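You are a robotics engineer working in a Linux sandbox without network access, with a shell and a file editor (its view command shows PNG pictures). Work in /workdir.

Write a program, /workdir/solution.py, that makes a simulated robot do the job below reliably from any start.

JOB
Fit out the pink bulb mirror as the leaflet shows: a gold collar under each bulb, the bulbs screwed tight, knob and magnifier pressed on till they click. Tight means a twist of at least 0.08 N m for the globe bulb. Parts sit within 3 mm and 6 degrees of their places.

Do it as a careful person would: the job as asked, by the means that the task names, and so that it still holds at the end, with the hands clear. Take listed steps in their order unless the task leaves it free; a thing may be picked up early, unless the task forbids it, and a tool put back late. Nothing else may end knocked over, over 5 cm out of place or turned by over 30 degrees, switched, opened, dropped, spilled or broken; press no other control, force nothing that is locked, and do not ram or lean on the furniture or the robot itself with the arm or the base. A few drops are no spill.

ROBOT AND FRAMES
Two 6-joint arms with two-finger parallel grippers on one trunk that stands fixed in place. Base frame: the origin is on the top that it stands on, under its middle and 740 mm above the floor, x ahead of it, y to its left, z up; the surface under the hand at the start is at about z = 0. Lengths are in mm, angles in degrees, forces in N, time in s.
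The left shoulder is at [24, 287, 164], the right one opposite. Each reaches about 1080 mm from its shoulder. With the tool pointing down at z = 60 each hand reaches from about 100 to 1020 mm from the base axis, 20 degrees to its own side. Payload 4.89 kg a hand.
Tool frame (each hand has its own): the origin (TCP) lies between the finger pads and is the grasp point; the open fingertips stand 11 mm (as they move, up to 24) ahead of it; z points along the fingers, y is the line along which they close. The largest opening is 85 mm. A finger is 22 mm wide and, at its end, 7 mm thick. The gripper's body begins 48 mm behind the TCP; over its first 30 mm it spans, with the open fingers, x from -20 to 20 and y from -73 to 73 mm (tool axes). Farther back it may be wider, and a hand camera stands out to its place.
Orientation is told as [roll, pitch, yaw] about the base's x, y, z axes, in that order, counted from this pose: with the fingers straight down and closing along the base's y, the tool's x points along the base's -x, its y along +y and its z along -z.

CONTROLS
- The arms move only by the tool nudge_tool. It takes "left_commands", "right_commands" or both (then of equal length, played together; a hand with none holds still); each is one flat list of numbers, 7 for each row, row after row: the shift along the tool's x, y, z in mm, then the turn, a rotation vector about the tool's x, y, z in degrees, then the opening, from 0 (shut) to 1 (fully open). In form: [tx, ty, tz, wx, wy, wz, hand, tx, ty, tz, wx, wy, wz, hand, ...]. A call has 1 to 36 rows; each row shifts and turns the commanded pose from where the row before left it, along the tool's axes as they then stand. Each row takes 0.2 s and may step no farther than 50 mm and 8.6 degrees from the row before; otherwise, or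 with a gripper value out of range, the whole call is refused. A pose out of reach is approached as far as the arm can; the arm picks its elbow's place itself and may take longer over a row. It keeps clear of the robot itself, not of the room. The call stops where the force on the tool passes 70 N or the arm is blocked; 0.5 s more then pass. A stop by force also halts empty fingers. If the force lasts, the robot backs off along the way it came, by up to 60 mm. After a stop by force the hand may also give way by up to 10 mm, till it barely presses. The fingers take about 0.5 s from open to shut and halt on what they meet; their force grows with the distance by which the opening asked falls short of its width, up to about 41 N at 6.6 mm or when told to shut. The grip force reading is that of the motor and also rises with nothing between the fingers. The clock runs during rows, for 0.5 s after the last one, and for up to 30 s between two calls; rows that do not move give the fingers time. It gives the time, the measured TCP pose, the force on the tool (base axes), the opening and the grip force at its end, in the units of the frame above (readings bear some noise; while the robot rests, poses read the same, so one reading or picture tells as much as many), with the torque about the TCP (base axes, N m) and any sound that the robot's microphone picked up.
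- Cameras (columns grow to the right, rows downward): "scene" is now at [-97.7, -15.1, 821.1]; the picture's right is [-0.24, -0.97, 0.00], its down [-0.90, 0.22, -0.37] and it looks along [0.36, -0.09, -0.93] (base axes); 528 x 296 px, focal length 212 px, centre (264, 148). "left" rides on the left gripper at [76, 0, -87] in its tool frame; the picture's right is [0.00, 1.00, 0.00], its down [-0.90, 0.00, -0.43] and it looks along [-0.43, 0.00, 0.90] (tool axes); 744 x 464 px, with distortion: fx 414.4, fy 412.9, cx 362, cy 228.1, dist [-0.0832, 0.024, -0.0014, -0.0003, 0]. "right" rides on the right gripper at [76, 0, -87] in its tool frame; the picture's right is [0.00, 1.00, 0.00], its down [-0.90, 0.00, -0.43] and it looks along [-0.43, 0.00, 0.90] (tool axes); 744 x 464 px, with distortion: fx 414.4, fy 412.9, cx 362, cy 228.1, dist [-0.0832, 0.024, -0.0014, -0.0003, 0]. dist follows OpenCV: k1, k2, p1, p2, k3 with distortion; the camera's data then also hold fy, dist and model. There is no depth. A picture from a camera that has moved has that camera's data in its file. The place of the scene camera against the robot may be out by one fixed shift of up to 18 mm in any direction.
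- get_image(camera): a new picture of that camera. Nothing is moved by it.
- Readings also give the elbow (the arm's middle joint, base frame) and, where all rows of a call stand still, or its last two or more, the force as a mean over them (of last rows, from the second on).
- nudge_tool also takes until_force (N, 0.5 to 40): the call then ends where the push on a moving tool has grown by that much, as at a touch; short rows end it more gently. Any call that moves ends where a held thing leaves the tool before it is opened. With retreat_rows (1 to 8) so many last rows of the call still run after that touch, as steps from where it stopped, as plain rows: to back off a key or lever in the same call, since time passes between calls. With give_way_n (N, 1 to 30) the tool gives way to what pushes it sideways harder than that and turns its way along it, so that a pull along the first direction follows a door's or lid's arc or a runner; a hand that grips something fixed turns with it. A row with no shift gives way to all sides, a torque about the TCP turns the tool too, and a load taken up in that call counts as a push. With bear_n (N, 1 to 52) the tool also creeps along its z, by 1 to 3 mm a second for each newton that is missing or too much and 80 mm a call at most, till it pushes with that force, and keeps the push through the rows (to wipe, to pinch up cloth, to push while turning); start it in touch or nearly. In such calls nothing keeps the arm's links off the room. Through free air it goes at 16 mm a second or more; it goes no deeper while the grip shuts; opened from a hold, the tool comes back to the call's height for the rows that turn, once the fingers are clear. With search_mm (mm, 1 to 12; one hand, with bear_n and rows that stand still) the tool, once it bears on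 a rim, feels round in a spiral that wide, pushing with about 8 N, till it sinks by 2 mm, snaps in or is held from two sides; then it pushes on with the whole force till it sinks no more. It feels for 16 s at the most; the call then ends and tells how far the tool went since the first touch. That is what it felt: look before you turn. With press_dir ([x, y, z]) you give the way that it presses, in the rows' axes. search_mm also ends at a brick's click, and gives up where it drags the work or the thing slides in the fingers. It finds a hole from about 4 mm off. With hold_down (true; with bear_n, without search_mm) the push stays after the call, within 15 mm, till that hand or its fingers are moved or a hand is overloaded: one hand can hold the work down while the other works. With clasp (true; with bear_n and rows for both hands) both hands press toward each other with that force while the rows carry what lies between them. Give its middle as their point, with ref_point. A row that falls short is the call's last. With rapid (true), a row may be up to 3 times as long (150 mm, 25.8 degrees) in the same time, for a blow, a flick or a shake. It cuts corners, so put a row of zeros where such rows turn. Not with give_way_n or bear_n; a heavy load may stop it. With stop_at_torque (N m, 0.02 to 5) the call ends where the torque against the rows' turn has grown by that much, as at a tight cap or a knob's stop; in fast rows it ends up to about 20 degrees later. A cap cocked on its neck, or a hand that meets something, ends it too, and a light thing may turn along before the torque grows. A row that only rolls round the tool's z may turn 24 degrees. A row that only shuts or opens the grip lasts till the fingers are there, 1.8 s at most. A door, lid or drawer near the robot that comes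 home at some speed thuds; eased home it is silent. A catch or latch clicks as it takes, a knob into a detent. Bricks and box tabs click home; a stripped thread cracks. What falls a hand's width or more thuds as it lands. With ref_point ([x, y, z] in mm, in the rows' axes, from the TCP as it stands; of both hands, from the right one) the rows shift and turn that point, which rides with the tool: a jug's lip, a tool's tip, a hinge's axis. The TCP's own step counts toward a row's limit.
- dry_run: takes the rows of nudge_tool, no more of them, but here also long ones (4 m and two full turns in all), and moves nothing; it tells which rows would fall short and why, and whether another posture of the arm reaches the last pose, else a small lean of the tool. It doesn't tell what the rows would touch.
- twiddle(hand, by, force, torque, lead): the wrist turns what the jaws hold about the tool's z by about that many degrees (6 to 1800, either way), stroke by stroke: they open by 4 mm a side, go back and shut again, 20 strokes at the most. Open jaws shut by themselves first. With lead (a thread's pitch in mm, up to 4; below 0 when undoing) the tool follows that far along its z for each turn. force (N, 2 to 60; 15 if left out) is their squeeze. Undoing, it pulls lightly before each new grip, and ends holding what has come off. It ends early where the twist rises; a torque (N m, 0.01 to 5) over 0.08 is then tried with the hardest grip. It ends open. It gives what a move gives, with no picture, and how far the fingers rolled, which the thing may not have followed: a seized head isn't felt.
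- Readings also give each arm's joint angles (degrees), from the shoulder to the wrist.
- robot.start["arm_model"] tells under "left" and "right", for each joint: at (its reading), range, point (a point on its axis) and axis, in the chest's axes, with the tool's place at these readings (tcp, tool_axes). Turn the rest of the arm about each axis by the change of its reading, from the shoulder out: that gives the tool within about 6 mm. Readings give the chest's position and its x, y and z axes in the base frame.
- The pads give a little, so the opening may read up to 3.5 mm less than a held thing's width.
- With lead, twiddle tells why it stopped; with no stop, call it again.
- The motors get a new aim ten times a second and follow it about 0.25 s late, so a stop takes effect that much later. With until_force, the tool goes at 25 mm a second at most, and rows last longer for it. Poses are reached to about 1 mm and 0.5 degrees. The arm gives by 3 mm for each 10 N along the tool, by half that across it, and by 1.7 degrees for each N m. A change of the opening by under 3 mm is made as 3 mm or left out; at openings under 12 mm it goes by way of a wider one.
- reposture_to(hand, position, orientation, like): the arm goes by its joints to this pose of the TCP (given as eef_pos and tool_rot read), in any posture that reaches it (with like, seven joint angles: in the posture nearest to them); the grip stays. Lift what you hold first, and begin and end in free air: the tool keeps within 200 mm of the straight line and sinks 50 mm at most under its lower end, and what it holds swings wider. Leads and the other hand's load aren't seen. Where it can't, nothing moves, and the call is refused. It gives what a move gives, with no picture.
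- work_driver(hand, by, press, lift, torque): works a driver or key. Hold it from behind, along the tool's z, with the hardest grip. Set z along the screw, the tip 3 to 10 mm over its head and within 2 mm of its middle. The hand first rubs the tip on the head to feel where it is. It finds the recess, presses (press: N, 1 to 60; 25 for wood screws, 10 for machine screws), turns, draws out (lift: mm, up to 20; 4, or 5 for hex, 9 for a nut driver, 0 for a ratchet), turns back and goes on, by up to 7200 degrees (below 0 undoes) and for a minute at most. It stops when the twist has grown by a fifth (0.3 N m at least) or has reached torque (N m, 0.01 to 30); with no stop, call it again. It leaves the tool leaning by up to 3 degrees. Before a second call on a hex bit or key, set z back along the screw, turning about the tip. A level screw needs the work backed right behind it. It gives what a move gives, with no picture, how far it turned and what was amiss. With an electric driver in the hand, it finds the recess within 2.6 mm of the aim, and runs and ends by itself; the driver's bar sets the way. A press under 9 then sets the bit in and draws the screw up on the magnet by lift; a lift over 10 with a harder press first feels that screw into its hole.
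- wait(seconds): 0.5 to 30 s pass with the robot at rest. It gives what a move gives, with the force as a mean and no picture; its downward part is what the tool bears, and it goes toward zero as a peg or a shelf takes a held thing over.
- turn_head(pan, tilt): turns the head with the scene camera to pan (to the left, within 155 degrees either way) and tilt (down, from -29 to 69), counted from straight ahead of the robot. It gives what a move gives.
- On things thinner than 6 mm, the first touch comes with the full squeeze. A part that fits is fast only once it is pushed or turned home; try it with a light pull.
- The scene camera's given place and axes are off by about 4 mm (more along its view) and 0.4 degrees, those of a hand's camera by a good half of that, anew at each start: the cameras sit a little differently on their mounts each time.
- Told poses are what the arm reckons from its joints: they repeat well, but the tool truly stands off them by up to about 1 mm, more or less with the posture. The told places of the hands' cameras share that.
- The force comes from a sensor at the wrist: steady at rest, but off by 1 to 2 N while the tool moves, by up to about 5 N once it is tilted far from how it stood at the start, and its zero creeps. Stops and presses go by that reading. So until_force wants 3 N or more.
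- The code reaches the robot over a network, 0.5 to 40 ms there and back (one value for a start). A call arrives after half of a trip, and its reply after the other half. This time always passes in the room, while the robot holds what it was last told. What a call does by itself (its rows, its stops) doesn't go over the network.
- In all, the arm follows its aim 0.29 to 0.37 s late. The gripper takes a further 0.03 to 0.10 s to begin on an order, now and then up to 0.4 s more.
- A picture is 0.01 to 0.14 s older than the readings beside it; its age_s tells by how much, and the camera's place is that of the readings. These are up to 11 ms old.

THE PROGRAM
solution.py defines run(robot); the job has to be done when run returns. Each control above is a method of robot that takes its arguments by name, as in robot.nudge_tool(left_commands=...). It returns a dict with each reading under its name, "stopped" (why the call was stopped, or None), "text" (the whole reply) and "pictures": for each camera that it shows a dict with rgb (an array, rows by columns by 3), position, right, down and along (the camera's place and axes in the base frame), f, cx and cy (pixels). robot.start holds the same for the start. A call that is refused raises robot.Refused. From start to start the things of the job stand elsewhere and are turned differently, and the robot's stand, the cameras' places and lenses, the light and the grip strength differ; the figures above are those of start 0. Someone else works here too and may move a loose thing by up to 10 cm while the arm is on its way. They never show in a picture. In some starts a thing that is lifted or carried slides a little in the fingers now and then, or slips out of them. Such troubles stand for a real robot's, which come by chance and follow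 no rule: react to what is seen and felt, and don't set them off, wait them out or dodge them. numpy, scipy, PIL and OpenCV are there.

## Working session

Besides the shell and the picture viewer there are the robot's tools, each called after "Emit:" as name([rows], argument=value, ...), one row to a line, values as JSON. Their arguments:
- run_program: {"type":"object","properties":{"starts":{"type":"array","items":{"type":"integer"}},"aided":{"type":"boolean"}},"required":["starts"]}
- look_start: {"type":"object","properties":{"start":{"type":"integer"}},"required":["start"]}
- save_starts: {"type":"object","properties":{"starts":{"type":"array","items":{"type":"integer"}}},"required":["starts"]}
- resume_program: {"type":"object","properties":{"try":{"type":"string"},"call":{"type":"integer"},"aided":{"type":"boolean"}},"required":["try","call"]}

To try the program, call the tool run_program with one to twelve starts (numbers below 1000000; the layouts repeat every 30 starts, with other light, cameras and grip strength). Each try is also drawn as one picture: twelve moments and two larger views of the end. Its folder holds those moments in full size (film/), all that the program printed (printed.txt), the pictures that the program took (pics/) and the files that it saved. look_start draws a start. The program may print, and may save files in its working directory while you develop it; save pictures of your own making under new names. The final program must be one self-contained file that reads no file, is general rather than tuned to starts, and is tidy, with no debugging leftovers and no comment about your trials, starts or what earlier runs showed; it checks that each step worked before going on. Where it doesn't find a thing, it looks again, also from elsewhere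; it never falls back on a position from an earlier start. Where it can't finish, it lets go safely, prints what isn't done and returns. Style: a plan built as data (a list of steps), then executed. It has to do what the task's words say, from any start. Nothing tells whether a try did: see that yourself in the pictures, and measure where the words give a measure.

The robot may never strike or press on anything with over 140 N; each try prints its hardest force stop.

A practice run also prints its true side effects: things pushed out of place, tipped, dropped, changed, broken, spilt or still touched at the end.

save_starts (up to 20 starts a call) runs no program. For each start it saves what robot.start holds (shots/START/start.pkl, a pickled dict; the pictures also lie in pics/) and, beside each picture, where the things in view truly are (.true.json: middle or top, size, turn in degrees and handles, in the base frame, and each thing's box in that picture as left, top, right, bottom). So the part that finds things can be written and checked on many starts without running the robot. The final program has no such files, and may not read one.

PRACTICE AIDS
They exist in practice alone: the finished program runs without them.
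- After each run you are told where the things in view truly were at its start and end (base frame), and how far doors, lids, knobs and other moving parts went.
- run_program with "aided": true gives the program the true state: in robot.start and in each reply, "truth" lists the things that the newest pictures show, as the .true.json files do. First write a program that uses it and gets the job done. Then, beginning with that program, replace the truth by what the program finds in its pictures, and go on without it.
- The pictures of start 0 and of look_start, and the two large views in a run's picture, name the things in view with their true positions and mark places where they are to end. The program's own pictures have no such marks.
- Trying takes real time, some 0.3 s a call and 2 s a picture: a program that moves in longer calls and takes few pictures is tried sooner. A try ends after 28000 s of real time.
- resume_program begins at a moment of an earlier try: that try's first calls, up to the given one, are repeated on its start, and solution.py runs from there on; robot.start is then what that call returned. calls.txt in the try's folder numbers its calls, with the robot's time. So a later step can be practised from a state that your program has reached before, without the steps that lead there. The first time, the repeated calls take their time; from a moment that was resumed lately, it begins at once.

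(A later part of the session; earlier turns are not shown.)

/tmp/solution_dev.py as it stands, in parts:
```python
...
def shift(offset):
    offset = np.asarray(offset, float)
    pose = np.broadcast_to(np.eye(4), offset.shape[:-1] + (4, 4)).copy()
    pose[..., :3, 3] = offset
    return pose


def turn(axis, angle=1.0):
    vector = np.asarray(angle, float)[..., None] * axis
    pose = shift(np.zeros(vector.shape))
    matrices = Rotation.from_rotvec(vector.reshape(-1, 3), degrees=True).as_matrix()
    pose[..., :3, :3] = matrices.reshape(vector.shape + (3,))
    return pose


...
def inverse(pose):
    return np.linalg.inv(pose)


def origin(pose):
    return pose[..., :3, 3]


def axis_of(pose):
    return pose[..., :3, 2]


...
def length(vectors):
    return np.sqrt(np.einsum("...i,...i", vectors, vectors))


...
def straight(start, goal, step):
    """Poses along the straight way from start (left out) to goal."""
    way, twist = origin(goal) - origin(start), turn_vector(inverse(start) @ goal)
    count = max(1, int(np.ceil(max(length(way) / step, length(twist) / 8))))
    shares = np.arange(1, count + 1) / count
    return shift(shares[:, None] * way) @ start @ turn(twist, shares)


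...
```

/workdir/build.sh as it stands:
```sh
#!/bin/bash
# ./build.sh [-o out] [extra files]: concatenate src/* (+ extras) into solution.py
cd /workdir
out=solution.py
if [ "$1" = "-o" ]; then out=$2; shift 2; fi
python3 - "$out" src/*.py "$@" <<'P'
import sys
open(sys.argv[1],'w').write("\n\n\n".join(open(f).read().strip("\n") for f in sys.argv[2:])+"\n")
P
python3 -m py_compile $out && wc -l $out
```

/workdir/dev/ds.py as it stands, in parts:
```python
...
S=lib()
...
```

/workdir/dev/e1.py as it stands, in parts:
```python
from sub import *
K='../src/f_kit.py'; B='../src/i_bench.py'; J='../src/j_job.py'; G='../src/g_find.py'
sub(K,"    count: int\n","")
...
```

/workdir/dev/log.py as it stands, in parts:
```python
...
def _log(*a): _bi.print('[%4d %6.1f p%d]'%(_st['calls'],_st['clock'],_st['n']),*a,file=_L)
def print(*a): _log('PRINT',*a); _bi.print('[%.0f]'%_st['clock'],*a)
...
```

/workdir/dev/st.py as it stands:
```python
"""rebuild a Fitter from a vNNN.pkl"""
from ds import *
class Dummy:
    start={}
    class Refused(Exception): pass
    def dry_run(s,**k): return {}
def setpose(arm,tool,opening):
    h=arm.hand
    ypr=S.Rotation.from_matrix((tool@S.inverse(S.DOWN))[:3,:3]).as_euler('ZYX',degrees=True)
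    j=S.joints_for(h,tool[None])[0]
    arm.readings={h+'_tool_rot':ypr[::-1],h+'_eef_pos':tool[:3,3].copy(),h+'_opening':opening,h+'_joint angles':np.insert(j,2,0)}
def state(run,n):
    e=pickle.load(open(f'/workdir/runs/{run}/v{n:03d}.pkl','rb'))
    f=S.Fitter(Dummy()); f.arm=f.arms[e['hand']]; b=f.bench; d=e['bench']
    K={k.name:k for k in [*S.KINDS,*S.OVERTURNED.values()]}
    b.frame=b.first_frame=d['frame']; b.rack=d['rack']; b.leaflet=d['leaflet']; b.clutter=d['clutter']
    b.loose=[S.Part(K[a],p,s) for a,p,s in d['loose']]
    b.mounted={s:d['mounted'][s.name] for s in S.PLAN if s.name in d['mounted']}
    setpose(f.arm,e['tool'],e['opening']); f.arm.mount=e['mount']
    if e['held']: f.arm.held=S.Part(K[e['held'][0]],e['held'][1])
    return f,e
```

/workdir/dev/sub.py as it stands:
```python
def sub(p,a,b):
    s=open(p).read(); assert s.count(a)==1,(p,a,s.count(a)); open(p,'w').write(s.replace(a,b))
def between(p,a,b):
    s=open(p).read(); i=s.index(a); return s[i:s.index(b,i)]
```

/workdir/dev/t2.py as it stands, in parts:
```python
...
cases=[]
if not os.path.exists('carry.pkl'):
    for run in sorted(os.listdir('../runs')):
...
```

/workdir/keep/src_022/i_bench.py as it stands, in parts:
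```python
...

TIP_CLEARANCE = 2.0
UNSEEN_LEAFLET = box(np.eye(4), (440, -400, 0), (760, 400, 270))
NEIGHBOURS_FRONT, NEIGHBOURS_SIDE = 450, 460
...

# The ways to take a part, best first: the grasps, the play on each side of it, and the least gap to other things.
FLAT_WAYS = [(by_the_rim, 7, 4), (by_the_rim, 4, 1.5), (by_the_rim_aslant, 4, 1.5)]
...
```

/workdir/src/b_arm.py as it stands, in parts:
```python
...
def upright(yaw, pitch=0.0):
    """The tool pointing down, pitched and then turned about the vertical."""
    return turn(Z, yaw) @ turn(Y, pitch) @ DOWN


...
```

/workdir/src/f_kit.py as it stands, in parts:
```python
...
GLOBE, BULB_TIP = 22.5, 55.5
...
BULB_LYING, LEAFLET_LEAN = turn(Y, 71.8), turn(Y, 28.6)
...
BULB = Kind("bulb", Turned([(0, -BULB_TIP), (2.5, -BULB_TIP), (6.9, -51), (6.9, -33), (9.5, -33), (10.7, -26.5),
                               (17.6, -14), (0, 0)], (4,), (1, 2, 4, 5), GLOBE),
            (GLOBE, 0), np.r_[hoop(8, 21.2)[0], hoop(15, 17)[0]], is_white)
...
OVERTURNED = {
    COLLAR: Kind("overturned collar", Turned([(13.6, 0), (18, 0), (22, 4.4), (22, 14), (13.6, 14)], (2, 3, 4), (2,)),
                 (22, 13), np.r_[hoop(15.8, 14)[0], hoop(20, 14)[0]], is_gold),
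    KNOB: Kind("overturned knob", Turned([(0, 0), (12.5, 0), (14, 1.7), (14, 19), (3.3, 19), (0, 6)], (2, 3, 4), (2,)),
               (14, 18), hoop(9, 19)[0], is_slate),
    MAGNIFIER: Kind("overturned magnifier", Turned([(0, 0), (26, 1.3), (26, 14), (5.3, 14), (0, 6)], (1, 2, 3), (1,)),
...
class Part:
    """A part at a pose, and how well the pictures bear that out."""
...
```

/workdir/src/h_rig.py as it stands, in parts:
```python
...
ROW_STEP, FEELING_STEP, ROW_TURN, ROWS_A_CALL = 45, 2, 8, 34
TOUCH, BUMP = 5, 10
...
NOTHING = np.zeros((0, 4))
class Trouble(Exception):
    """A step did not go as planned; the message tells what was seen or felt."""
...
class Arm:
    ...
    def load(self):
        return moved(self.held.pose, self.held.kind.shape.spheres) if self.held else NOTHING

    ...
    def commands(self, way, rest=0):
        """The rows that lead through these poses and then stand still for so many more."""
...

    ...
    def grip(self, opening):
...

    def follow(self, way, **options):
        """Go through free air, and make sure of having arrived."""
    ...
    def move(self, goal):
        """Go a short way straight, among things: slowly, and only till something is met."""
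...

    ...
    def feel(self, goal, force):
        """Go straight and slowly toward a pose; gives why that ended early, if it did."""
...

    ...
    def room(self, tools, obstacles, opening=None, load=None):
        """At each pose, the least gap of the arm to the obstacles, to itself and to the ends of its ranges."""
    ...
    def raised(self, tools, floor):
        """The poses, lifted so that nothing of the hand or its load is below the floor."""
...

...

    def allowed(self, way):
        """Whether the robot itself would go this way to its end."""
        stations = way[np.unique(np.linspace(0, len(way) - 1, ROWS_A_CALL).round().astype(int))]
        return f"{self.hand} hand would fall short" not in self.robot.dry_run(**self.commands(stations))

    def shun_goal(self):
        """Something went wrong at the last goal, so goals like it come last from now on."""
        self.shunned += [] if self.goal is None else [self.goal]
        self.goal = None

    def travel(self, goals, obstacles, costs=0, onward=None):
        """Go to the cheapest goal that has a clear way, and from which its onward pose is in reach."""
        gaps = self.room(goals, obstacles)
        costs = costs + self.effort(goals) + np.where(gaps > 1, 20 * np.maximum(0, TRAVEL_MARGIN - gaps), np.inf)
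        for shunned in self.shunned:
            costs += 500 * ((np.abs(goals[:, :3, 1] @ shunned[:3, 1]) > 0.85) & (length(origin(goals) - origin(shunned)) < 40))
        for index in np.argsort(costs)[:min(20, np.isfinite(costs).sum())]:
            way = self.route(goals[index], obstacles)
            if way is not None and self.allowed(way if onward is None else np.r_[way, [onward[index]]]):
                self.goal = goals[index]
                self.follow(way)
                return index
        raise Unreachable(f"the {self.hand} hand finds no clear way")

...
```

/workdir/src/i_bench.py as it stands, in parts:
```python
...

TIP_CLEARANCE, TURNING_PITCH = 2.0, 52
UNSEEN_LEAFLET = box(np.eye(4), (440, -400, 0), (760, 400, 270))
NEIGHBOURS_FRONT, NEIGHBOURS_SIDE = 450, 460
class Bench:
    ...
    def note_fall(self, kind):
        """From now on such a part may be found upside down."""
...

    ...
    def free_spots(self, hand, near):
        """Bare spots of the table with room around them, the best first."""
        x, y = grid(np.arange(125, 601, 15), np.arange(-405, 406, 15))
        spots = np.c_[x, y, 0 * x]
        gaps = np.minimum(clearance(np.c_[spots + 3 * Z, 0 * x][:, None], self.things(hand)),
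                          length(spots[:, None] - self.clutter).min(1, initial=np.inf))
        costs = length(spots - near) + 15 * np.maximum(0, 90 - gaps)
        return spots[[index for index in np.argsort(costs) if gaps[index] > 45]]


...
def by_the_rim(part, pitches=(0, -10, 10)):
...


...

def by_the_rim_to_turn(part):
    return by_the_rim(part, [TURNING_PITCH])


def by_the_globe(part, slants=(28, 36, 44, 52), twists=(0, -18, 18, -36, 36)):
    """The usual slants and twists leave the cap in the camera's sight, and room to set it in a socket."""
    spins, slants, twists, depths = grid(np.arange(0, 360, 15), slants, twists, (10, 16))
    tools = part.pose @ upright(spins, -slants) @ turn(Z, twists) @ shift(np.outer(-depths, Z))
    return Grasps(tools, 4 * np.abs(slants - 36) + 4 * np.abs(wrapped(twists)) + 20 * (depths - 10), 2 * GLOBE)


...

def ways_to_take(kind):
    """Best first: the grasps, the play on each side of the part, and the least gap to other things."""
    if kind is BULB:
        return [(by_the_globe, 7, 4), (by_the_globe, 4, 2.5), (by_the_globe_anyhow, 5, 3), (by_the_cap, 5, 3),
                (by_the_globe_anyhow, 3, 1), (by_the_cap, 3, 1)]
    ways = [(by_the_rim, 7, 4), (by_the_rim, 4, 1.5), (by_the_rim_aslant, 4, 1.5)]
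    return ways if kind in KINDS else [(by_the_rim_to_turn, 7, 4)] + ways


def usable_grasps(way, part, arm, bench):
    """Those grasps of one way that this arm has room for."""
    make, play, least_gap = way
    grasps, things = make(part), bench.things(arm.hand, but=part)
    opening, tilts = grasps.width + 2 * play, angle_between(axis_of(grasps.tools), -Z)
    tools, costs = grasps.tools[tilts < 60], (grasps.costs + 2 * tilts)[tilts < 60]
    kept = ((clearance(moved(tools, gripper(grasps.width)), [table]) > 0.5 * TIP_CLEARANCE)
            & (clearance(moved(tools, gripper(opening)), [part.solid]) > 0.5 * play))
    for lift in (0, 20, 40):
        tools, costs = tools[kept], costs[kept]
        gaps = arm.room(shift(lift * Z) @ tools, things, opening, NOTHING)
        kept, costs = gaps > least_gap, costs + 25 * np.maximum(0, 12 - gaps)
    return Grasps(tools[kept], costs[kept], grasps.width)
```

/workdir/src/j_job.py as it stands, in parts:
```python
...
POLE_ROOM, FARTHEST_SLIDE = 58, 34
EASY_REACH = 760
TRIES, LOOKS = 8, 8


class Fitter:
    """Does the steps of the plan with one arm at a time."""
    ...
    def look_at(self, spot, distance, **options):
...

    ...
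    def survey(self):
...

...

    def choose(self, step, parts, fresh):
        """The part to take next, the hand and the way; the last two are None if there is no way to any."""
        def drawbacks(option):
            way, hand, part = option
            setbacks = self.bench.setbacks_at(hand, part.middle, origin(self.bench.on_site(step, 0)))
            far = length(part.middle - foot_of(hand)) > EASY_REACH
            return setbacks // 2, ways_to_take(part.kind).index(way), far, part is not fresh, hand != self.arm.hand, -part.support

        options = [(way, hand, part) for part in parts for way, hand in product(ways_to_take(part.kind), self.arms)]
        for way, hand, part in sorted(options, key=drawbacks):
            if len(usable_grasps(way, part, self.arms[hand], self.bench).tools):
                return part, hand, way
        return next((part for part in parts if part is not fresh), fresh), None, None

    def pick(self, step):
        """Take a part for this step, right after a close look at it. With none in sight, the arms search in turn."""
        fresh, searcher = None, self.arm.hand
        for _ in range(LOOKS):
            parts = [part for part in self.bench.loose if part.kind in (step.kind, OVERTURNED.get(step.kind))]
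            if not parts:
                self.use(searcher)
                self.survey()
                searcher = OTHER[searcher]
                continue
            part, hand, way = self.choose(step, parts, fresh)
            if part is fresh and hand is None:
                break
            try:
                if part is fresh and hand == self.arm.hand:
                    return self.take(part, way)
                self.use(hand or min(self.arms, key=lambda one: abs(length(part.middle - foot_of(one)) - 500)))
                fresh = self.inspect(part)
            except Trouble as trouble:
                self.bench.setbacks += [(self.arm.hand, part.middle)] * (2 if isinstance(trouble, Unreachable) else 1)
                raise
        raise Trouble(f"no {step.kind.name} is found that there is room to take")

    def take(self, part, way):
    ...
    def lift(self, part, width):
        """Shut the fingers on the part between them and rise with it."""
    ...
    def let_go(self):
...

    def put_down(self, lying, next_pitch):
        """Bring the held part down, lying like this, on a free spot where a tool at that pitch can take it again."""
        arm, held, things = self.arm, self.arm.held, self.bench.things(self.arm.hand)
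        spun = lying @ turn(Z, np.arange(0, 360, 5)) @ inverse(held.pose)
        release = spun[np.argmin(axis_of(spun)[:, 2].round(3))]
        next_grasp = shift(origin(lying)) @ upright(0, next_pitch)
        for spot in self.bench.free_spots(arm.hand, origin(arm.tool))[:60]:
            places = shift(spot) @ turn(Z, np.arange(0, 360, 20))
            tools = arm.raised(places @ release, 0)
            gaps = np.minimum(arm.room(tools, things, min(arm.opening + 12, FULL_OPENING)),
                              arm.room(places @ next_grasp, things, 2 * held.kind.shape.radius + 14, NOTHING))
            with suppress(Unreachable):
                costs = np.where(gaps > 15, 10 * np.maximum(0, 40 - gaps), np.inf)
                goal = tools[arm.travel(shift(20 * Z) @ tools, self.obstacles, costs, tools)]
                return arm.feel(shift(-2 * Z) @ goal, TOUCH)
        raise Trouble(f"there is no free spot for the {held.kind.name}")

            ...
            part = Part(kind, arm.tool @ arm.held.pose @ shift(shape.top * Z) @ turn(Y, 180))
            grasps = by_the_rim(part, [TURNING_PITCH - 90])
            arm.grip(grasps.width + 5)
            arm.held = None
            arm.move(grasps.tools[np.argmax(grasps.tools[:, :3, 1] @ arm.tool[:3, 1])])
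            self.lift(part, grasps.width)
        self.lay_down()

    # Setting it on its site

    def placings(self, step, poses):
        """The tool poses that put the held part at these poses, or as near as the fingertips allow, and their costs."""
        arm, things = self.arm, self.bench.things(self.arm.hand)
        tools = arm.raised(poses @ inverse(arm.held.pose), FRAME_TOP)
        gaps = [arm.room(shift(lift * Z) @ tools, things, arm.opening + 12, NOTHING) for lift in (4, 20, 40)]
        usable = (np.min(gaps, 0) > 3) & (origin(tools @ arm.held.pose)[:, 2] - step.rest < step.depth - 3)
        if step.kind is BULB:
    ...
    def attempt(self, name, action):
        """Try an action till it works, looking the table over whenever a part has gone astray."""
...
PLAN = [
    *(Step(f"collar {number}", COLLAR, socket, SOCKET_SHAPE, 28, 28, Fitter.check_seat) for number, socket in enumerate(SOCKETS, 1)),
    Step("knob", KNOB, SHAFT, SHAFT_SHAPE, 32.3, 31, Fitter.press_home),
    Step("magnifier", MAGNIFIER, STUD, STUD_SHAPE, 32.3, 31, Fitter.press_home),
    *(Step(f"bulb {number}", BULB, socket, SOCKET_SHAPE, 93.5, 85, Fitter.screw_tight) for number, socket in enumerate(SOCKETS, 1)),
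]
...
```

```bash
cd /workdir; for r in 58 59; do cut -c1-230 runs/023_start$r/log.txt | grep -v -E "choose|refit FRAME.* s 0.[6-9]|refit part.* s 0.[6-9]|use (left|right)|until_force': 10\} .*op [0-9.]+ +$" | sed -n 5,62p; echo; done
```

```text
[  43   75.5 p13] inspect collar@[507. 338.   8.]/0.88
[  49   98.7 p15]  -> inspect collar@[507. 337.   8.]/0.87 err [0.6 0.  0.2] tilt 0/0 cpu 0.9
[  49   98.7 p15] take collar@[507. 337.   8.]/0.87 (by_the_rim_to_turn 7 4)
[  55  109.8 p16]    nudge_tool left {'until_force': 5} [501.1, 326.0, 23.9] F [0.9, 0.7, 0.0] op 58.4  
[  57  113.1 p16]  -> take  op 43.8 axis [ 7.9 -0.  -6.2] cpu 0.3
[  57  113.1 p16] turn_over overturned collar
[  60  124.9 p16]    nudge_tool left {'until_force': 5} [196.7, 224.7, 33.2] F [-0.3, 0.3, 0.8] op 42.7 stopped in row 13 (left hand): the force on the to 
[  62  127.5 p16] PRINT first look: the left hand ended 30 mm off its way (no stop)
[  62  127.5 p16] back_off
[  65  131.6 p16] get_bearings
[  86  158.5 p23] calibrate
[ 104  187.8 p29]  -> calibrate  [-1.9 -0.5  2.6] [ 0.2 -0.1  0.1] cpu 2.4
[ 104  187.8 p29]  -> get_bearings  (bulb@[ 128. -138.   21.]/0.87 collar@[571. 182.   8.]/0.85 bulb@[ 375. -450.   22.]/0.85 collar@[330. 242.   8.]/0.85 collar@[341. 148.   8.]/0.84 bulb@[ 636. -361.   23.]/0.84 bulb@[  23. -178
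[ 104  187.8 p29] inspect collar@[571. 182.   8.]/0.85
[ 110  206.5 p31]  -> inspect collar@[571. 182.   8.]/0.87 err [ 1.8 -0.2  0.2] tilt 0/0 cpu 1.1
[ 110  206.5 p31] take collar@[571. 182.   8.]/0.87 (by_the_rim_to_turn 7 4)
[ 116  219.6 p32]    nudge_tool left {'until_force': 5} [571.5, 195.0, 24.1] F [-0.4, 0.6, -1.4] op 58.4  
[ 118  222.9 p32]  -> take  op 42.3 axis [ 7.9  0.  -6.2] cpu 0.4
[ 118  222.9 p32] turn_over overturned collar
[ 121  232.9 p32]    nudge_tool left {'until_force': 5} [117.1, 155.1, 35.9] F [-1.5, 0.5, -0.1] op 42.3 stopped in row 13 (left hand): the force on the to 
[ 125  240.1 p32] lay_down
[ 128  249.8 p32]    nudge_tool left {'until_force': 5} [134.7, 167.0, 27.2] F [3.2, 0.8, 0.8] op 42.7 stopped in row 12 (left hand): the force on the to 
[ 134  257.0 p33] FLIPVIEW overturned collar 33 [125.4 164.9   0.8]
[ 137  261.3 p34] FLIPVIEW overturned collar 34 [125.4 164.9   0.8]
[ 140  265.7 p35] FLIPVIEW overturned collar 35 [125.4 164.9   0.8]
[ 143  270.1 p36] FLIPVIEW overturned collar 36 [125.4 164.9   0.8]
[ 143  270.1 p36] inspect knob@[501.  58.  17.]/0.67
[ 149  278.7 p38]  -> inspect knob@[501.  57.  17.]/0.76 err [ 1.9  0.4 -0.2] tilt 0/0 cpu 1.4
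[ 149  278.7 p38] take knob@[501.  57.  17.]/0.76 (by_the_rim 7 4)
[ 155  288.9 p39]    nudge_tool left {'until_force': 5} [500.8, 57.3, 25.6] F [0.1, 0.8, 0.0] op 42.0  
[ 157  291.5 p39]  -> take  op 27.6 axis [ -0.   0. -10.] cpu 0.4
[ 157  291.5 p39] turn_over overturned knob
[ 157  291.5 p39] lay_down
[ 160  298.3 p39]    nudge_tool left {'until_force': 5} [245.0, 150.9, 25.4] F [0.4, 0.0, 0.5] op 27.6 stopped in row 12 (left hand): the force on the to 
[ 163  302.6 p39] inspect knob@[245. 150.  17.]/1.00
[ 169  309.4 p41]  -> inspect knob@[245. 152.  17.]/0.79 err [ 1.5  0.3 -0.2] tilt 0/0 cpu 1.6
[ 169  309.4 p41] take knob@[245. 152.  17.]/0.79 (by_the_rim_to_turn 7 4)
[ 175  321.0 p42]    nudge_tool left {'until_force': 5} [231.5, 148.2, 25.5] F [-2.2, 0.9, -0.9] op 41.6  
[ 177  323.6 p42]  -> take  op 27.6 axis [ 7.9 -0.1 -6.2] cpu 0.4
[ 177  323.6 p42] turn_over overturned knob
[ 177  323.6 p42]    unreachable u1
[ 177  323.6 p42]    unreachable u2
[ 177  323.6 p42]    unreachable u3
[ 177  323.6 p42]    unreachable u4
[ 177  323.6 p42] PRINT first look: there is no free spot for the knob
[ 177  323.6 p42] back_off
[ 178  353.3 p42] get_bearings
[ 191  367.4 p46]    dry row 19, 20 (row 19: the arm would meet the other arm; short by 15.0 mm and 7.0 degrees; no clear posture reaches the last pose from here; it does with the tool turned by 
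[ 195  373.3 p47]    dry row 3, 4 (row 3: the arm would meet the other arm; short by 20.0 mm and 2.0 degrees; another posture of the arm reaches the last pose)
[ 196  373.3 p47]    dry row 3, 4 (row 3: the arm would meet the other arm; short by 30.0 mm and 5.0 degrees; another posture of the arm reaches the last pose)
[ 202  379.8 p49] calibrate
[ 220  409.6 p55]  -> calibrate  [-1.5 -0.3  2.5] [ 0.2 -0.1  0.1] cpu 2.4
[ 220  409.6 p55]  -> get_bearings  (bulb@[  25. -178.   25.]/1.00 magnifier@[461. 130.  12.]/0.92 bulb@[ 128. -138.   22.]/0.91 bulb@[ 634. -359.   25.]/0.88 collar@[451. 206.   8.]/0.86 overturned collar@[127. 164.  13.]/0.86 co
[ 220  409.6 p55] inspect collar@[451. 206.   8.]/0.86
[ 226  428.6 p57]  -> inspect collar@[451. 205.   8.]/0.88 err [1.9 0.3 0.2] tilt 0/0 cpu 1.3
[ 226  428.6 p57] take collar@[451. 205.   8.]/0.88 (by_the_rim_to_turn 7 4)
[ 230  435.4 p58] PRINT first look: the collar isn't seen where it was
[ 230  435.4 p58] back_off

[  43   73.0 p13] inspect collar@[356. 150.   8.]/0.87
[  49   92.3 p15]  -> inspect collar@[356. 150.   8.]/0.88 err [-0.9 -0.3  0. ] tilt 0/0 cpu 1.5
[  49   92.3 p15] take collar@[356. 150.   8.]/0.88 (by_the_rim_to_turn 7 4)
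[  56  105.4 p16]    nudge_tool left {'until_force': 5} [364.2, 159.6, 22.9] F [1.0, -0.8, -0.2] op 58.5  
[  58  108.6 p16]  -> take  op 43.2 axis [ 7.9 -0.1 -6.2] cpu 0.3
[  58  108.6 p16] turn_over overturned collar
[  61  117.3 p16]    nudge_tool left {'until_force': 5} [209.6, 170.6, 34.4] F [1.4, 0.9, 1.1] op 43.2 stopped in row 13 (left hand): the force on the to 
[  65  124.7 p16] lay_down
[  68  135.0 p16]    nudge_tool left {'until_force': 5} [498.9, 319.9, 27.0] F [0.3, -0.3, 3.7] op 43.5 stopped in row 13 (left hand): the force on the to 
[  74  142.0 p17] FLIPVIEW overturned collar 17 [499.6 329.6   0.9]
[  77  146.4 p18] FLIPVIEW overturned collar 18 [499.6 329.6   0.9]
[  80  150.7 p19] FLIPVIEW overturned collar 19 [499.6 329.6   0.9]
[  83  154.9 p20] FLIPVIEW overturned collar 20 [499.6 329.6   0.9]
[  83  154.9 p20] inspect knob@[135. 142.  17.]/0.65
[  89  163.4 p22]  -> inspect knob@[135. 142.  17.]/0.75 err [-1.   0.4 -0.2] tilt 0/0 cpu 1.2
[  89  163.4 p22] take knob@[135. 142.  17.]/0.75 (by_the_rim_to_turn 7 4)
[  95  176.4 p23]    nudge_tool left {'until_force': 5} [148.2, 147.8, 25.5] F [0.5, -2.1, 0.7] op 42.3  
[  97  178.9 p23]  -> take  op 28.1 axis [ 7.9  0.  -6.2] cpu 0.4
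[  97  178.9 p23] turn_over overturned knob
[ 100  187.9 p23]    nudge_tool left {'until_force': 5} [130.6, 155.3, 28.4] F [1.9, 0.6, 1.7] op 28.1 stopped in row 13 (left hand): the force on the to 
[ 102  191.8 p23]    nudge_tool left {'until_force': 10} [149.6, 162.6, 26.1] F [0.1, -0.2, 0.2] op 32.8 stopped in row 9 (left hand): the force on the too 
[ 102  191.8 p23] PRINT first look: the left hand ended 14 mm off its way (stopped in row 9 (left hand): the force on the tool changed by as much as was asked; the commanded pose now lies on the row's line, as far along as the too
[ 102  191.8 p23] back_off
[ 105  195.7 p23] get_bearings
[ 126  222.3 p30] calibrate
[ 144  251.0 p36]  -> calibrate  [-2.3 -0.3  2.5] [ 0.2  0.  -0.2] cpu 2.0
[ 144  251.0 p36]  -> get_bearings  (overturned collar@[498. 329.  13.]/0.96 bulb@[  72. -235.   21.]/0.91 bulb@[ 416. -444.   22.]/0.90 collar@[471. 242.   8.]/0.87 bulb@[ 270. -257.   21.]/0.85 collar@[296. 252.   8.]/0.84 bulb@
[ 144  251.0 p36] inspect overturned collar@[498. 329.  13.]/0.96
[ 150  267.9 p38]  -> inspect overturned collar@[498. 329.  13.]/0.77 err [-0.7 -0.3 -0.2] tilt 0/180 cpu 1.1
[ 150  267.9 p38] take overturned collar@[498. 329.  13.]/0.77 (by_the_rim_to_turn 7 4)
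[ 157  280.4 p39]    nudge_tool left {'until_force': 5} [491.5, 339.5, 23.4] F [2.7, -0.1, -1.5] op 57.6  
[ 159  283.6 p39]  -> take  op 44.0 axis [ 7.9  0.  -6.2] cpu 0.4
[ 159  283.6 p39] turn_over overturned collar
[ 162  293.0 p39]    nudge_tool left {'until_force': 5} [208.7, 171.1, 35.6] F [1.9, 0.8, 1.5] op 44.0 stopped in row 12 (left hand): the force on the to 
[ 166  300.6 p39] lay_down
[ 166  300.6 p39] PRINT first look: there is no free spot for the overturned collar
[ 166  300.6 p39] back_off
[ 167  304.4 p39] get_bearings
[ 180  319.2 p43]    dry row 17, 18 (row 17: the arm would meet the other arm; short by 12.0 mm and 4.0 degrees; no clear posture reaches the last pose from here; it does with the tool turned by 
[ 184  324.7 p44]    dry row 3, 4 (row 3: the arm would meet the other arm; short by 27.0 mm and 2.0 degrees; another posture of the arm reaches the last pose)
[ 185  324.7 p44]    dry row 3, 4, 5 (row 3: the arm would meet the other arm; short by 33.0 mm and 5.0 degrees; another posture of the arm reaches the last pose)
[ 191  331.1 p46] calibrate
[ 209  359.5 p52]  -> calibrate  [-2.4 -0.1  2.6] [ 0.2  0.  -0.2] cpu 2.7
[ 209  359.5 p52]  -> get_bearings  (bulb@[ 416. -442.   23.]/0.90 bulb@[ 409. -249.   24.]/0.85 collar@[296. 252.   8.]/0.83 magnifier@[572. 223.  12.]/0.82 collar@[104. 254.   8.]/0.82 bulb@[ 270. -256.   23.]/0.81 collar@[383. 
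[ 209  359.5 p52] inspect collar@[296. 252.   8.]/0.83
[ 215  378.8 p54]  -> inspect collar@[296. 252.   8.]/0.66 err [-1.4  0.2  0.1] tilt 0/0 cpu 1.4
[ 215  378.8 p54] take collar@[296. 252.   8.]/0.66 (by_the_rim_to_turn 7 4)
[ 221  391.5 p55]    nudge_tool left {'until_force': 5} [304.3, 261.0, 29.2] F [1.3, -1.6, 1.2] op 58.5 stopped in row 16 (left hand): the force on the to 
[ 221  391.5 p55] PRINT first look: the fingers touched something on the way to the collar
[ 221  391.5 p55] back_off
[ 222  393.1 p55] get_bearings
[ 243  419.7 p62] calibrate
[ 261  448.3 p68]  -> calibrate  [-2.4 -0.3  2.6] [ 0.2  0.  -0.2] cpu 2.7
[ 261  448.3 p68]  -> get_bearings  (collar@[471. 242.   8.]/0.88 bulb@[ 417. -443.   22.]/0.88 bulb@[ 409. -249.   23.]/0.86 collar@[383. 243.   8.]/0.86 bulb@[ 270. -256.   23.]/0.85 magnifier@[572. 223.  12.]/0.83 collar@[103. 
[ 261  448.3 p68] inspect collar@[471. 242.   8.]/0.88
[ 267  466.4 p70]  -> inspect collar@[472. 242.   8.]/0.90 err [-1.4  0.1  0. ] tilt 0/0 cpu 1.1
[ 267  466.4 p70] take collar@[472. 242.   8.]/0.90 (by_the_rim_to_turn 7 4)
[ 273  478.1 p71]    nudge_tool left {'until_force': 5} [476.4, 254.7, 24.3] F [1.3, -0.7, -0.5] op 58.5  
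```

```bash
cd /workdir/dev; cat > e2.py <<'E'
from sub import *
K='../src/f_kit.py'; B='../src/i_bench.py'; J='../src/j_job.py'; G='../src/g_find.py'; R='../src/h_rig.py'
O='../keep/src_022/'
sub(B,between(B,"def by_the_rim_to_turn","def by_the_globe(part"),"")
sub(B,"TIP_CLEARANCE, TURNING_PITCH = 2.0, 52\n","TIP_CLEARANCE = 2.0\n")
sub(B,between(B,"def ways_to_take","def usable_grasps"),between(O+'i_bench.py',"# The ways to take a part","def usable_grasps"))
sub(J,between(J,"    def choose(","    def pick("),between(O+'j_job.py',"    def choose(","    def pick("))
sub(B,'''        return spots[[index for index in np.argsort(costs) if gaps[index] > 45]]
''','''        best = []
        for index in np.argsort(costs):
            if gaps[index] > 45 and all(length(spots[index] - spot) > 25 for spot in best):
                best.append(spots[index])
        return best
''')
sub(J,"EASY_REACH = 760\n","EASY_REACH = 760\nSTEEP = 52\n")
sub(J,between(J,"    def put_down(self","    # Setting it on its site"),'''    def put_down(self, lying, pitches):
        """Bring the held part down, lying like this, on a free spot where the tool can take it at these pitches."""
        arm, held, things = self.arm, self.arm.held, self.bench.things(self.arm.hand)
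        spun = lying @ turn(Z, np.arange(360)) @ inverse(held.pose)
        release = arm.raised(spun[np.argmin(axis_of(spun)[:, 2] - 0.01 * spun[:, 1, 1])], 0)
        later = np.r_[[release], shift(origin(release)) @ upright(0, pitches)]
        for spot in self.bench.free_spots(arm.hand, origin(arm.tool)):
            places = shift(spot) @ turn(Z, np.arange(0, 360, 15))
            gaps = np.min([arm.room(places @ tool, things, 2 * held.kind.shape.radius + 14, NOTHING) for tool in later], 0)
            with suppress(Unreachable):
                costs = np.where(gaps > 15, 10 * np.maximum(0, 40 - gaps), np.inf)
                chosen = places[arm.travel(shift(20 * Z) @ places @ release, self.obstacles, costs, places[:, None] @ later)]
                arm.feel(shift(-2 * Z) @ chosen @ release, TOUCH)
                return chosen
        raise Trouble(f"there is no free spot for the {held.kind.name}")

    def lay_down(self):
        """Leave the held part where it is easy to take."""
        held = self.arm.held
        self.put_down(*((shift((15, 0, GLOBE)) @ BULB_LYING, [36]) if held.kind is BULB else (np.eye(4), [0])))
        self.bench.loose.append(Part(held.kind, self.arm.tool @ held.pose))
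        self.let_go()

    def turn_over(self, kind):
        """Leave an overturned part the right way up, by two quarter turns; between them it stands on its edge."""
        arm = self.arm
        flat = self.put_down(np.eye(4), np.linspace(STEEP, STEEP - 90, 3))
        before, after = flat @ shift(kind.shape.radius * Z) @ turn(Y, [-90, 90]) @ shift(-kind.shape.top / 2 * Z)
        for part, pitch, goal in ((Part(arm.held.kind, flat), STEEP, before), (Part(kind, after), STEEP - 90, flat)):
            grasps = by_the_rim(part, [pitch])
            arm.grip(grasps.width + 5)
            arm.held = None
            arm.follow(arm.raised(straight(arm.tool, grasps.tools[0], ROW_STEP), TIP_CLEARANCE), until_force=BUMP)
            self.lift(part, grasps.width)
            arm.move(shift(20 * Z) @ goal @ inverse(arm.held.pose))
            arm.feel(shift(-2 * Z) @ goal @ inverse(arm.held.pose), TOUCH)
        self.bench.loose.append(Part(kind, flat))
        self.let_go()

''')
sub(R,between(R,"    def allowed(self","    def shun_goal"),'''    def allowed(self, way, onward):
        """Whether the robot itself would go this way to its end, and on through a few more poses."""
        stations = np.r_[way[np.unique(np.linspace(0, len(way) - 1, ROWS_A_CALL - len(onward)).round().astype(int))], onward]
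        return f"{self.hand} hand would fall short" not in self.robot.dry_run(**self.commands(stations))

''')
sub(R,"self.allowed(way if onward is None else np.r_[way, [onward[index]]])","self.allowed(way, (goals if onward is None else onward)[index].reshape(-1, 4, 4))")
sub(R,"from which its onward pose is in reach","from which its onward poses are in reach")
E
python3 e2.py; cat > t3.py <<'E'
from st import *
import time
cases=pickle.load(open('carry.pkl','rb'))
res=[]
for run,n,start in cases[::3]:
    f,e=state(run,n); a=f.arm; setpose(a,start,e['opening'])
    if a.held.kind is S.BULB: continue
    a.follow=lambda *x,**k:None; a.feel=lambda *x,**k:None
    t=time.time()
    try: p=f.put_down(np.eye(4),np.linspace(52,-38,3)); r=S.origin(p)
    except S.Trouble: r=None
    print(run,n,a.held.kind.name,a.hand,r,len(f.bench.free_spots(a.hand,np.zeros(3))),'%.1f'%(time.time()-t))
E
OMP_NUM_THREADS=1 python3 t3.py
```

```text
021_start28 17 collar left [500. 330.   0.] 60 0.4
021_start28 32 collar left [335. 180.   0.] 87 0.3
021_start28 48 magnifier left [410. 180.   0.] 93 0.3
021_start34 27 collar left [350. 300.   0.] 41 0.3
021_start34 48 knob right [245. 285.   0.] 60 0.4
021_start38 30 collar left [320. 270.   0.] 65 0.3
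021_start38 51 knob right [320. 330.   0.] 91 0.4
021_start39 32 collar left [395. 270.   0.] 33 0.6
021_start39 47 knob left [440. 225.   0.] 44 0.3
021_start40 30 collar left [440. 345.   0.] 73 0.2
021_start40 51 knob right [335. 330.   0.] 98 0.5
021_start41 27 collar left [425. 285.   0.] 94 0.7
021_start41 48 knob right [350. 330.   0.] 115 0.3
021_start42 30 collar left [305. 285.   0.] 82 0.2
021_start42 50 knob left [290. 270.   0.] 112 0.9
021_start43 27 collar left [365. 225.   0.] 74 0.2
021_start43 53 knob left [410. 270.   0.] 88 0.3
021_start44 30 collar left [410. 225.   0.] 52 0.2
021_start44 45 knob left [395. 135.   0.] 68 0.2
021_start45 27 collar left [365. 300.   0.] 53 0.2
021_start45 48 knob right [230. 255.   0.] 69 0.2
021_start46 27 collar left [305. 255.   0.] 39 0.3
021_start46 48 knob right [425. 270.   0.] 63 0.2
021_start47 27 collar left [125. 135.   0.] 68 0.2
021_start47 42 knob left [350. 180.   0.] 89 0.3
022_start28 32 collar left [425. 240.   0.] 62 0.3
022_start28 47 knob left [350. 180.   0.] 84 0.3
022_start45 27 collar left [365. 270.   0.] 52 0.2
022_start45 48 knob right [230. 255.   0.] 71 0.2
022_start48 30 collar left [365. 330.   0.] 84 0.3
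022_start48 47 knob left [365. 315.   0.] 111 0.3
022_start49 27 collar left [365. 270.   0.] 81 0.4
022_start49 48 knob left [440. 270.   0.] 98 0.3
022_start50 30 collar left [380. 210.   0.] 58 0.4
022_start50 47 knob left [350. 210.   0.] 74 1.0
022_start51 33 collar right [200. 315.   0.] 122 0.3
022_start51 48 knob left [410. 390.   0.] 128 0.3
022_start52 30 collar left [410. 255.   0.] 80 0.3
022_start52 51 knob left [440. 315.   0.] 102 0.3
022_start53 27 collar left [335. 210.   0.] 70 0.3
022_start53 42 knob left [335. 165.   0.] 91 0.3
022_start54 27 collar left [425. 300.   0.] 76 0.3
022_start55 17 collar left [380. 405.   0.] 66 0.3
022_start55 32 collar left [335. 390.   0.] 82 0.4
022_start55 54 magnifier left [395. 360.   0.] 105 0.3
022_start56 17 collar left [365. 255.   0.] 61 0.4
022_start56 32 collar left [395. 330.   0.] 80 0.3
022_start56 48 magnifier left [410. 330.   0.] 95 0.3
022_start57 17 collar left [455. 345.   0.] 62 0.3
022_start57 32 collar left [440. 345.   0.] 78 1.4
022_start57 56 magnifier right [185. 300.   0.] 99 0.4
```

```bash
cd /workdir/dev; cat > flip.py <<'E'
TRIES=3
_mr=Fitter.make_room
def _flipall(self):
    _mr(self)
    for step in (PLAN[0],PLAN[5],PLAN[6]):
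        self.attempt('pick',partial(self.pick,step))
        self.turn_over(OVERTURNED[step.kind])
        part=self.bench.loose[-1]
        views=[]
        for d,s in((250,26),(200,26),(150,13),(150,40)):
            with suppress(Unreachable): views.append(self.look_at(part.middle,d,slant=s,unlike=views)); _log('FLIPVIEW',part.kind.name,views[-1].n,origin(part.pose))
    for step in (PLAN[0],PLAN[5],PLAN[6]): self.bench.note_fall(step.kind)
    self.bench.loose=[]
    self.survey()
    _log('FLIPPED')
Fitter.make_room=_flipall
del PLAN[7:]
E
cd ..; ./build.sh dev/log.py dev/flip.py
```

```text
1874 solution.py
```

Emit:
run_program(starts=[58,59,60,61], aided=true)

```text
start 58: the program ran to its end; ended at 834 s after 503 calls; force stops 0; side effects: none; picture: runs/024_start58/film.png
truly, at the start (base frame, mm): mirror frame middle [330.0, -75.0, 26.0], turned -90.0 degrees; bulb collar middle [338.0, 147.0, 7.0], turned -11.0 degrees; bulb collar middle [449.0, 205.0, 7.0], turned -46.0 degrees; bulb collar middle [506.0, 337.0, 7.0], turned 176.0 degrees; bulb collar middle [328.0, 241.0, 7.0], turned -180.0 degrees; bulb collar middle [569.0, 182.0, 7.0], turned 9.0 degrees; globe bulb middle [124.0, -123.0, 17.0], turned 127.0 degrees; globe bulb middle [381.0, -436.0, 17.0], turned 24.0 degrees; globe bulb middle [205.0, -430.0, 17.0], turned 37.0 degrees; globe bulb middle [28.0, -163.0, 17.0], turned 96.0 degrees; globe bulb middle [627.0, -376.0, 17.0], turned -79.0 degrees; dimmer knob middle [499.0, 57.0, 10.0], turned -98.0 degrees; round magnifier middle [458.0, 129.0, 7.0], turned 9.0 degrees; mirror leaflet middle [634.0, -85.0, 133.0], turned -90.0 degrees; bulb rack middle [355.0, -320.0, 15.0], turned -90.0 degrees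; grommet cover middle [417.0, 375.0, 7.0], turned -90.0 degrees
truly, at the end (base frame, mm): mirror frame middle [330.0, -75.0, 26.0], turned -90.0 degrees; bulb collar middle [285.0, -193.0, 35.0], turned -12.0 degrees; bulb collar middle [390.0, -193.0, 35.0], turned -36.0 degrees; bulb collar middle [432.0, -75.0, 35.0], turned -40.0 degrees; bulb collar middle [285.0, 42.0, 35.0], turned 148.0 degrees; bulb collar middle [390.0, 42.0, 35.0], turned -11.0 degrees; globe bulb middle [124.0, -123.0, 17.0], turned 127.0 degrees; globe bulb middle [381.0, -436.0, 17.0], turned 24.0 degrees; globe bulb middle [205.0, -430.0, 17.0], turned 37.0 degrees; globe bulb middle [28.0, -163.0, 17.0], turned 96.0 degrees; globe bulb middle [627.0, -376.0, 17.0], turned -79.0 degrees; dimmer knob middle [226.0, -137.0, 41.0], turned -125.0 degrees; round magnifier middle [228.0, -20.0, 38.0], turned 91.0 degrees; grommet cover middle [417.0, 375.0, 7.0], turned -90.0 degrees; pin block middle [302.0, 460.0, 10.0], turned -90.0 degrees; cable grommet middle [437.0, 455.0, 10.0], turned -90.0 degrees
[834] The mirror is fitted out.

start 59: the program ran to its end; ended at 908 s after 546 calls; force stops 0; side effects: none; picture: runs/024_start59/film.png
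truly, at the start (base frame, mm): mirror frame middle [320.0, -55.0, 26.0], turned -89.0 degrees; bulb collar middle [473.0, 242.0, 7.0], turned -83.0 degrees; bulb collar middle [297.0, 252.0, 7.0], turned -123.0 degrees; bulb collar middle [104.0, 254.0, 7.0], turned -79.0 degrees; bulb collar middle [385.0, 243.0, 7.0], turned 136.0 degrees; bulb collar middle [357.0, 150.0, 7.0], turned -76.0 degrees; globe bulb middle [57.0, -241.0, 17.0], turned 171.0 degrees; globe bulb middle [255.0, -252.0, 17.0], turned -162.0 degrees; globe bulb middle [412.0, -458.0, 17.0], turned -74.0 degrees; globe bulb middle [410.0, -265.0, 28.0], turned -162.0 degrees; dimmer knob middle [136.0, 142.0, 10.0], turned 137.0 degrees; round magnifier middle [573.0, 223.0, 7.0], turned -11.0 degrees; mirror leaflet middle [607.0, -54.0, 133.0], turned -85.0 degrees; bulb rack middle [355.0, -320.0, 15.0], turned -90.0 degrees
truly, at the end (base frame, mm): mirror frame middle [320.0, -55.0, 26.0], turned -89.0 degrees; bulb collar middle [383.0, -172.0, 35.0], turned -153.0 degrees; bulb collar middle [379.0, 64.0, 35.0], turned -162.0 degrees; bulb collar middle [274.0, 62.0, 35.0], turned -97.0 degrees; bulb collar middle [422.0, -52.0, 35.0], turned -119.0 degrees; bulb collar middle [278.0, -173.0, 35.0], turned -64.0 degrees; globe bulb middle [232.0, -393.0, 17.0], turned -56.0 degrees; globe bulb middle [57.0, -241.0, 17.0], turned 171.0 degrees; globe bulb middle [255.0, -252.0, 17.0], turned -162.0 degrees; globe bulb middle [412.0, -458.0, 17.0], turned -74.0 degrees; globe bulb middle [410.0, -265.0, 28.0], turned -162.0 degrees; dimmer knob middle [217.0, -118.0, 41.0], turned -1.0 degrees; round magnifier middle [217.0, -1.0, 38.0], turned 91.0 degrees; grommet cover middle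 [417.0, 375.0, 7.0], turned -90.0 degrees; pin block middle [302.0, 460.0, 10.0], turned -90.0 degrees; cable grommet middle [437.0, 455.0, 10.0], turned -90.0 degrees
[89] pick: the collar isn't seen where it was
[908] The mirror is fitted out.

start 60: the program ran to its end; ended at 879 s after 545 calls; force stops 0; side effects: none; picture: runs/024_start60/film.png
truly, at the start (base frame, mm): mirror frame middle [280.0, -25.0, 26.0], turned -90.0 degrees; bulb collar middle [247.0, 295.0, 7.0], turned -74.0 degrees; bulb collar middle [497.0, 220.0, 7.0], turned 104.0 degrees; bulb collar middle [87.0, 147.0, 7.0], turned -29.0 degrees; bulb collar middle [243.0, 187.0, 7.0], turned -36.0 degrees; globe bulb middle [227.0, -411.0, 17.0], turned -13.0 degrees; globe bulb middle [87.0, -187.0, 17.0], turned 41.0 degrees; globe bulb middle [267.0, -320.0, 17.0], turned -162.0 degrees; globe bulb middle [324.0, -225.0, 17.0], turned -35.0 degrees; globe bulb middle [322.0, -399.0, 17.0], turned 40.0 degrees; dimmer knob middle [330.0, 266.0, 10.0], turned 37.0 degrees; round magnifier middle [399.0, 226.0, 7.0], turned -79.0 degrees; mirror leaflet middle [562.0, -48.0, 133.0], turned -90.0 degrees; bulb rack middle [305.0, -270.0, 15.0], turned -90.0 degrees; grommet cover middle [367.0, 425.0, 7.0], turned -90.0 degrees
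truly, at the end (base frame, mm): mirror frame middle [280.0, -25.0, 26.0], turned -90.0 degrees; bulb collar middle [340.0, 92.0, 35.0], turned -115.0 degrees; bulb collar middle [236.0, 93.0, 35.0], turned 5.0 degrees; bulb collar middle [382.0, -25.0, 35.0], turned 170.0 degrees; bulb collar middle [235.0, -144.0, 35.0], turned 1.0 degrees; bulb collar middle [340.0, -143.0, 35.0], turned -16.0 degrees; globe bulb middle [227.0, -411.0, 17.0], turned -13.0 degrees; globe bulb middle [87.0, -187.0, 17.0], turned 41.0 degrees; globe bulb middle [267.0, -320.0, 17.0], turned -162.0 degrees; globe bulb middle [324.0, -225.0, 17.0], turned -35.0 degrees; globe bulb middle [322.0, -399.0, 17.0], turned 40.0 degrees; dimmer knob middle [176.0, -87.0, 41.0], turned -157.0 degrees; round magnifier middle [178.0, 30.0, 38.0], turned -99.0 degrees; grommet cover middle [367.0, 425.0, 7.0], turned -90.0 degrees; mirror leaflet middle [562.0, -48.0, 133.0], turned -90.0 degrees; cable grommet middle [387.0, 505.0, 10.0], turned -90.0 degrees
[594] collar 5: the collar isn't seen where it was
[879] The mirror is fitted out.

start 61: the program ran to its end; ended at 397 s after 226 calls; force stops 0; side effects: none; picture: runs/024_start61/film.png
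truly, at the start (base frame, mm): mirror frame middle [310.0, -13.0, 26.0], turned -88.0 degrees; bulb collar middle [353.0, 199.0, 7.0], turned 116.0 degrees; bulb collar middle [168.0, 208.0, 7.0], turned 67.0 degrees; bulb collar middle [277.0, 245.0, 7.0], turned -95.0 degrees; bulb collar middle [349.0, 302.0, 7.0], turned -87.0 degrees; bulb collar middle [40.0, 236.0, 7.0], turned -130.0 degrees; globe bulb middle [250.0, -392.0, 17.0], turned 160.0 degrees; globe bulb middle [117.0, -268.0, 17.0], turned -84.0 degrees; globe bulb middle [279.0, -224.0, 17.0], turned 14.0 degrees; globe bulb middle [122.0, -63.0, 17.0], turned 99.0 degrees; globe bulb middle [355.0, -372.0, 17.0], turned -84.0 degrees; dimmer knob middle [442.0, 179.0, 10.0], turned -158.0 degrees; round magnifier middle [497.0, 305.0, 7.0], turned -168.0 degrees; mirror leaflet middle [580.0, -6.0, 133.0], turned -90.0 degrees; bulb rack middle [305.0, -270.0, 15.0], turned -90.0 degrees; grommet cover middle [367.0, 425.0, 7.0], turned -90.0 degrees
truly, at the end (base frame, mm): 
[372] collar 1: there is no free spot for the overturned collar
[376] collar 1: there is no free spot for the overturned collar
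[379] collar 1: there is no free spot for the overturned collar
[382] collar 1: given up
[397] Not done: collar 1, collar 2, collar 3, collar 4, collar 5, knob, magnifier
```

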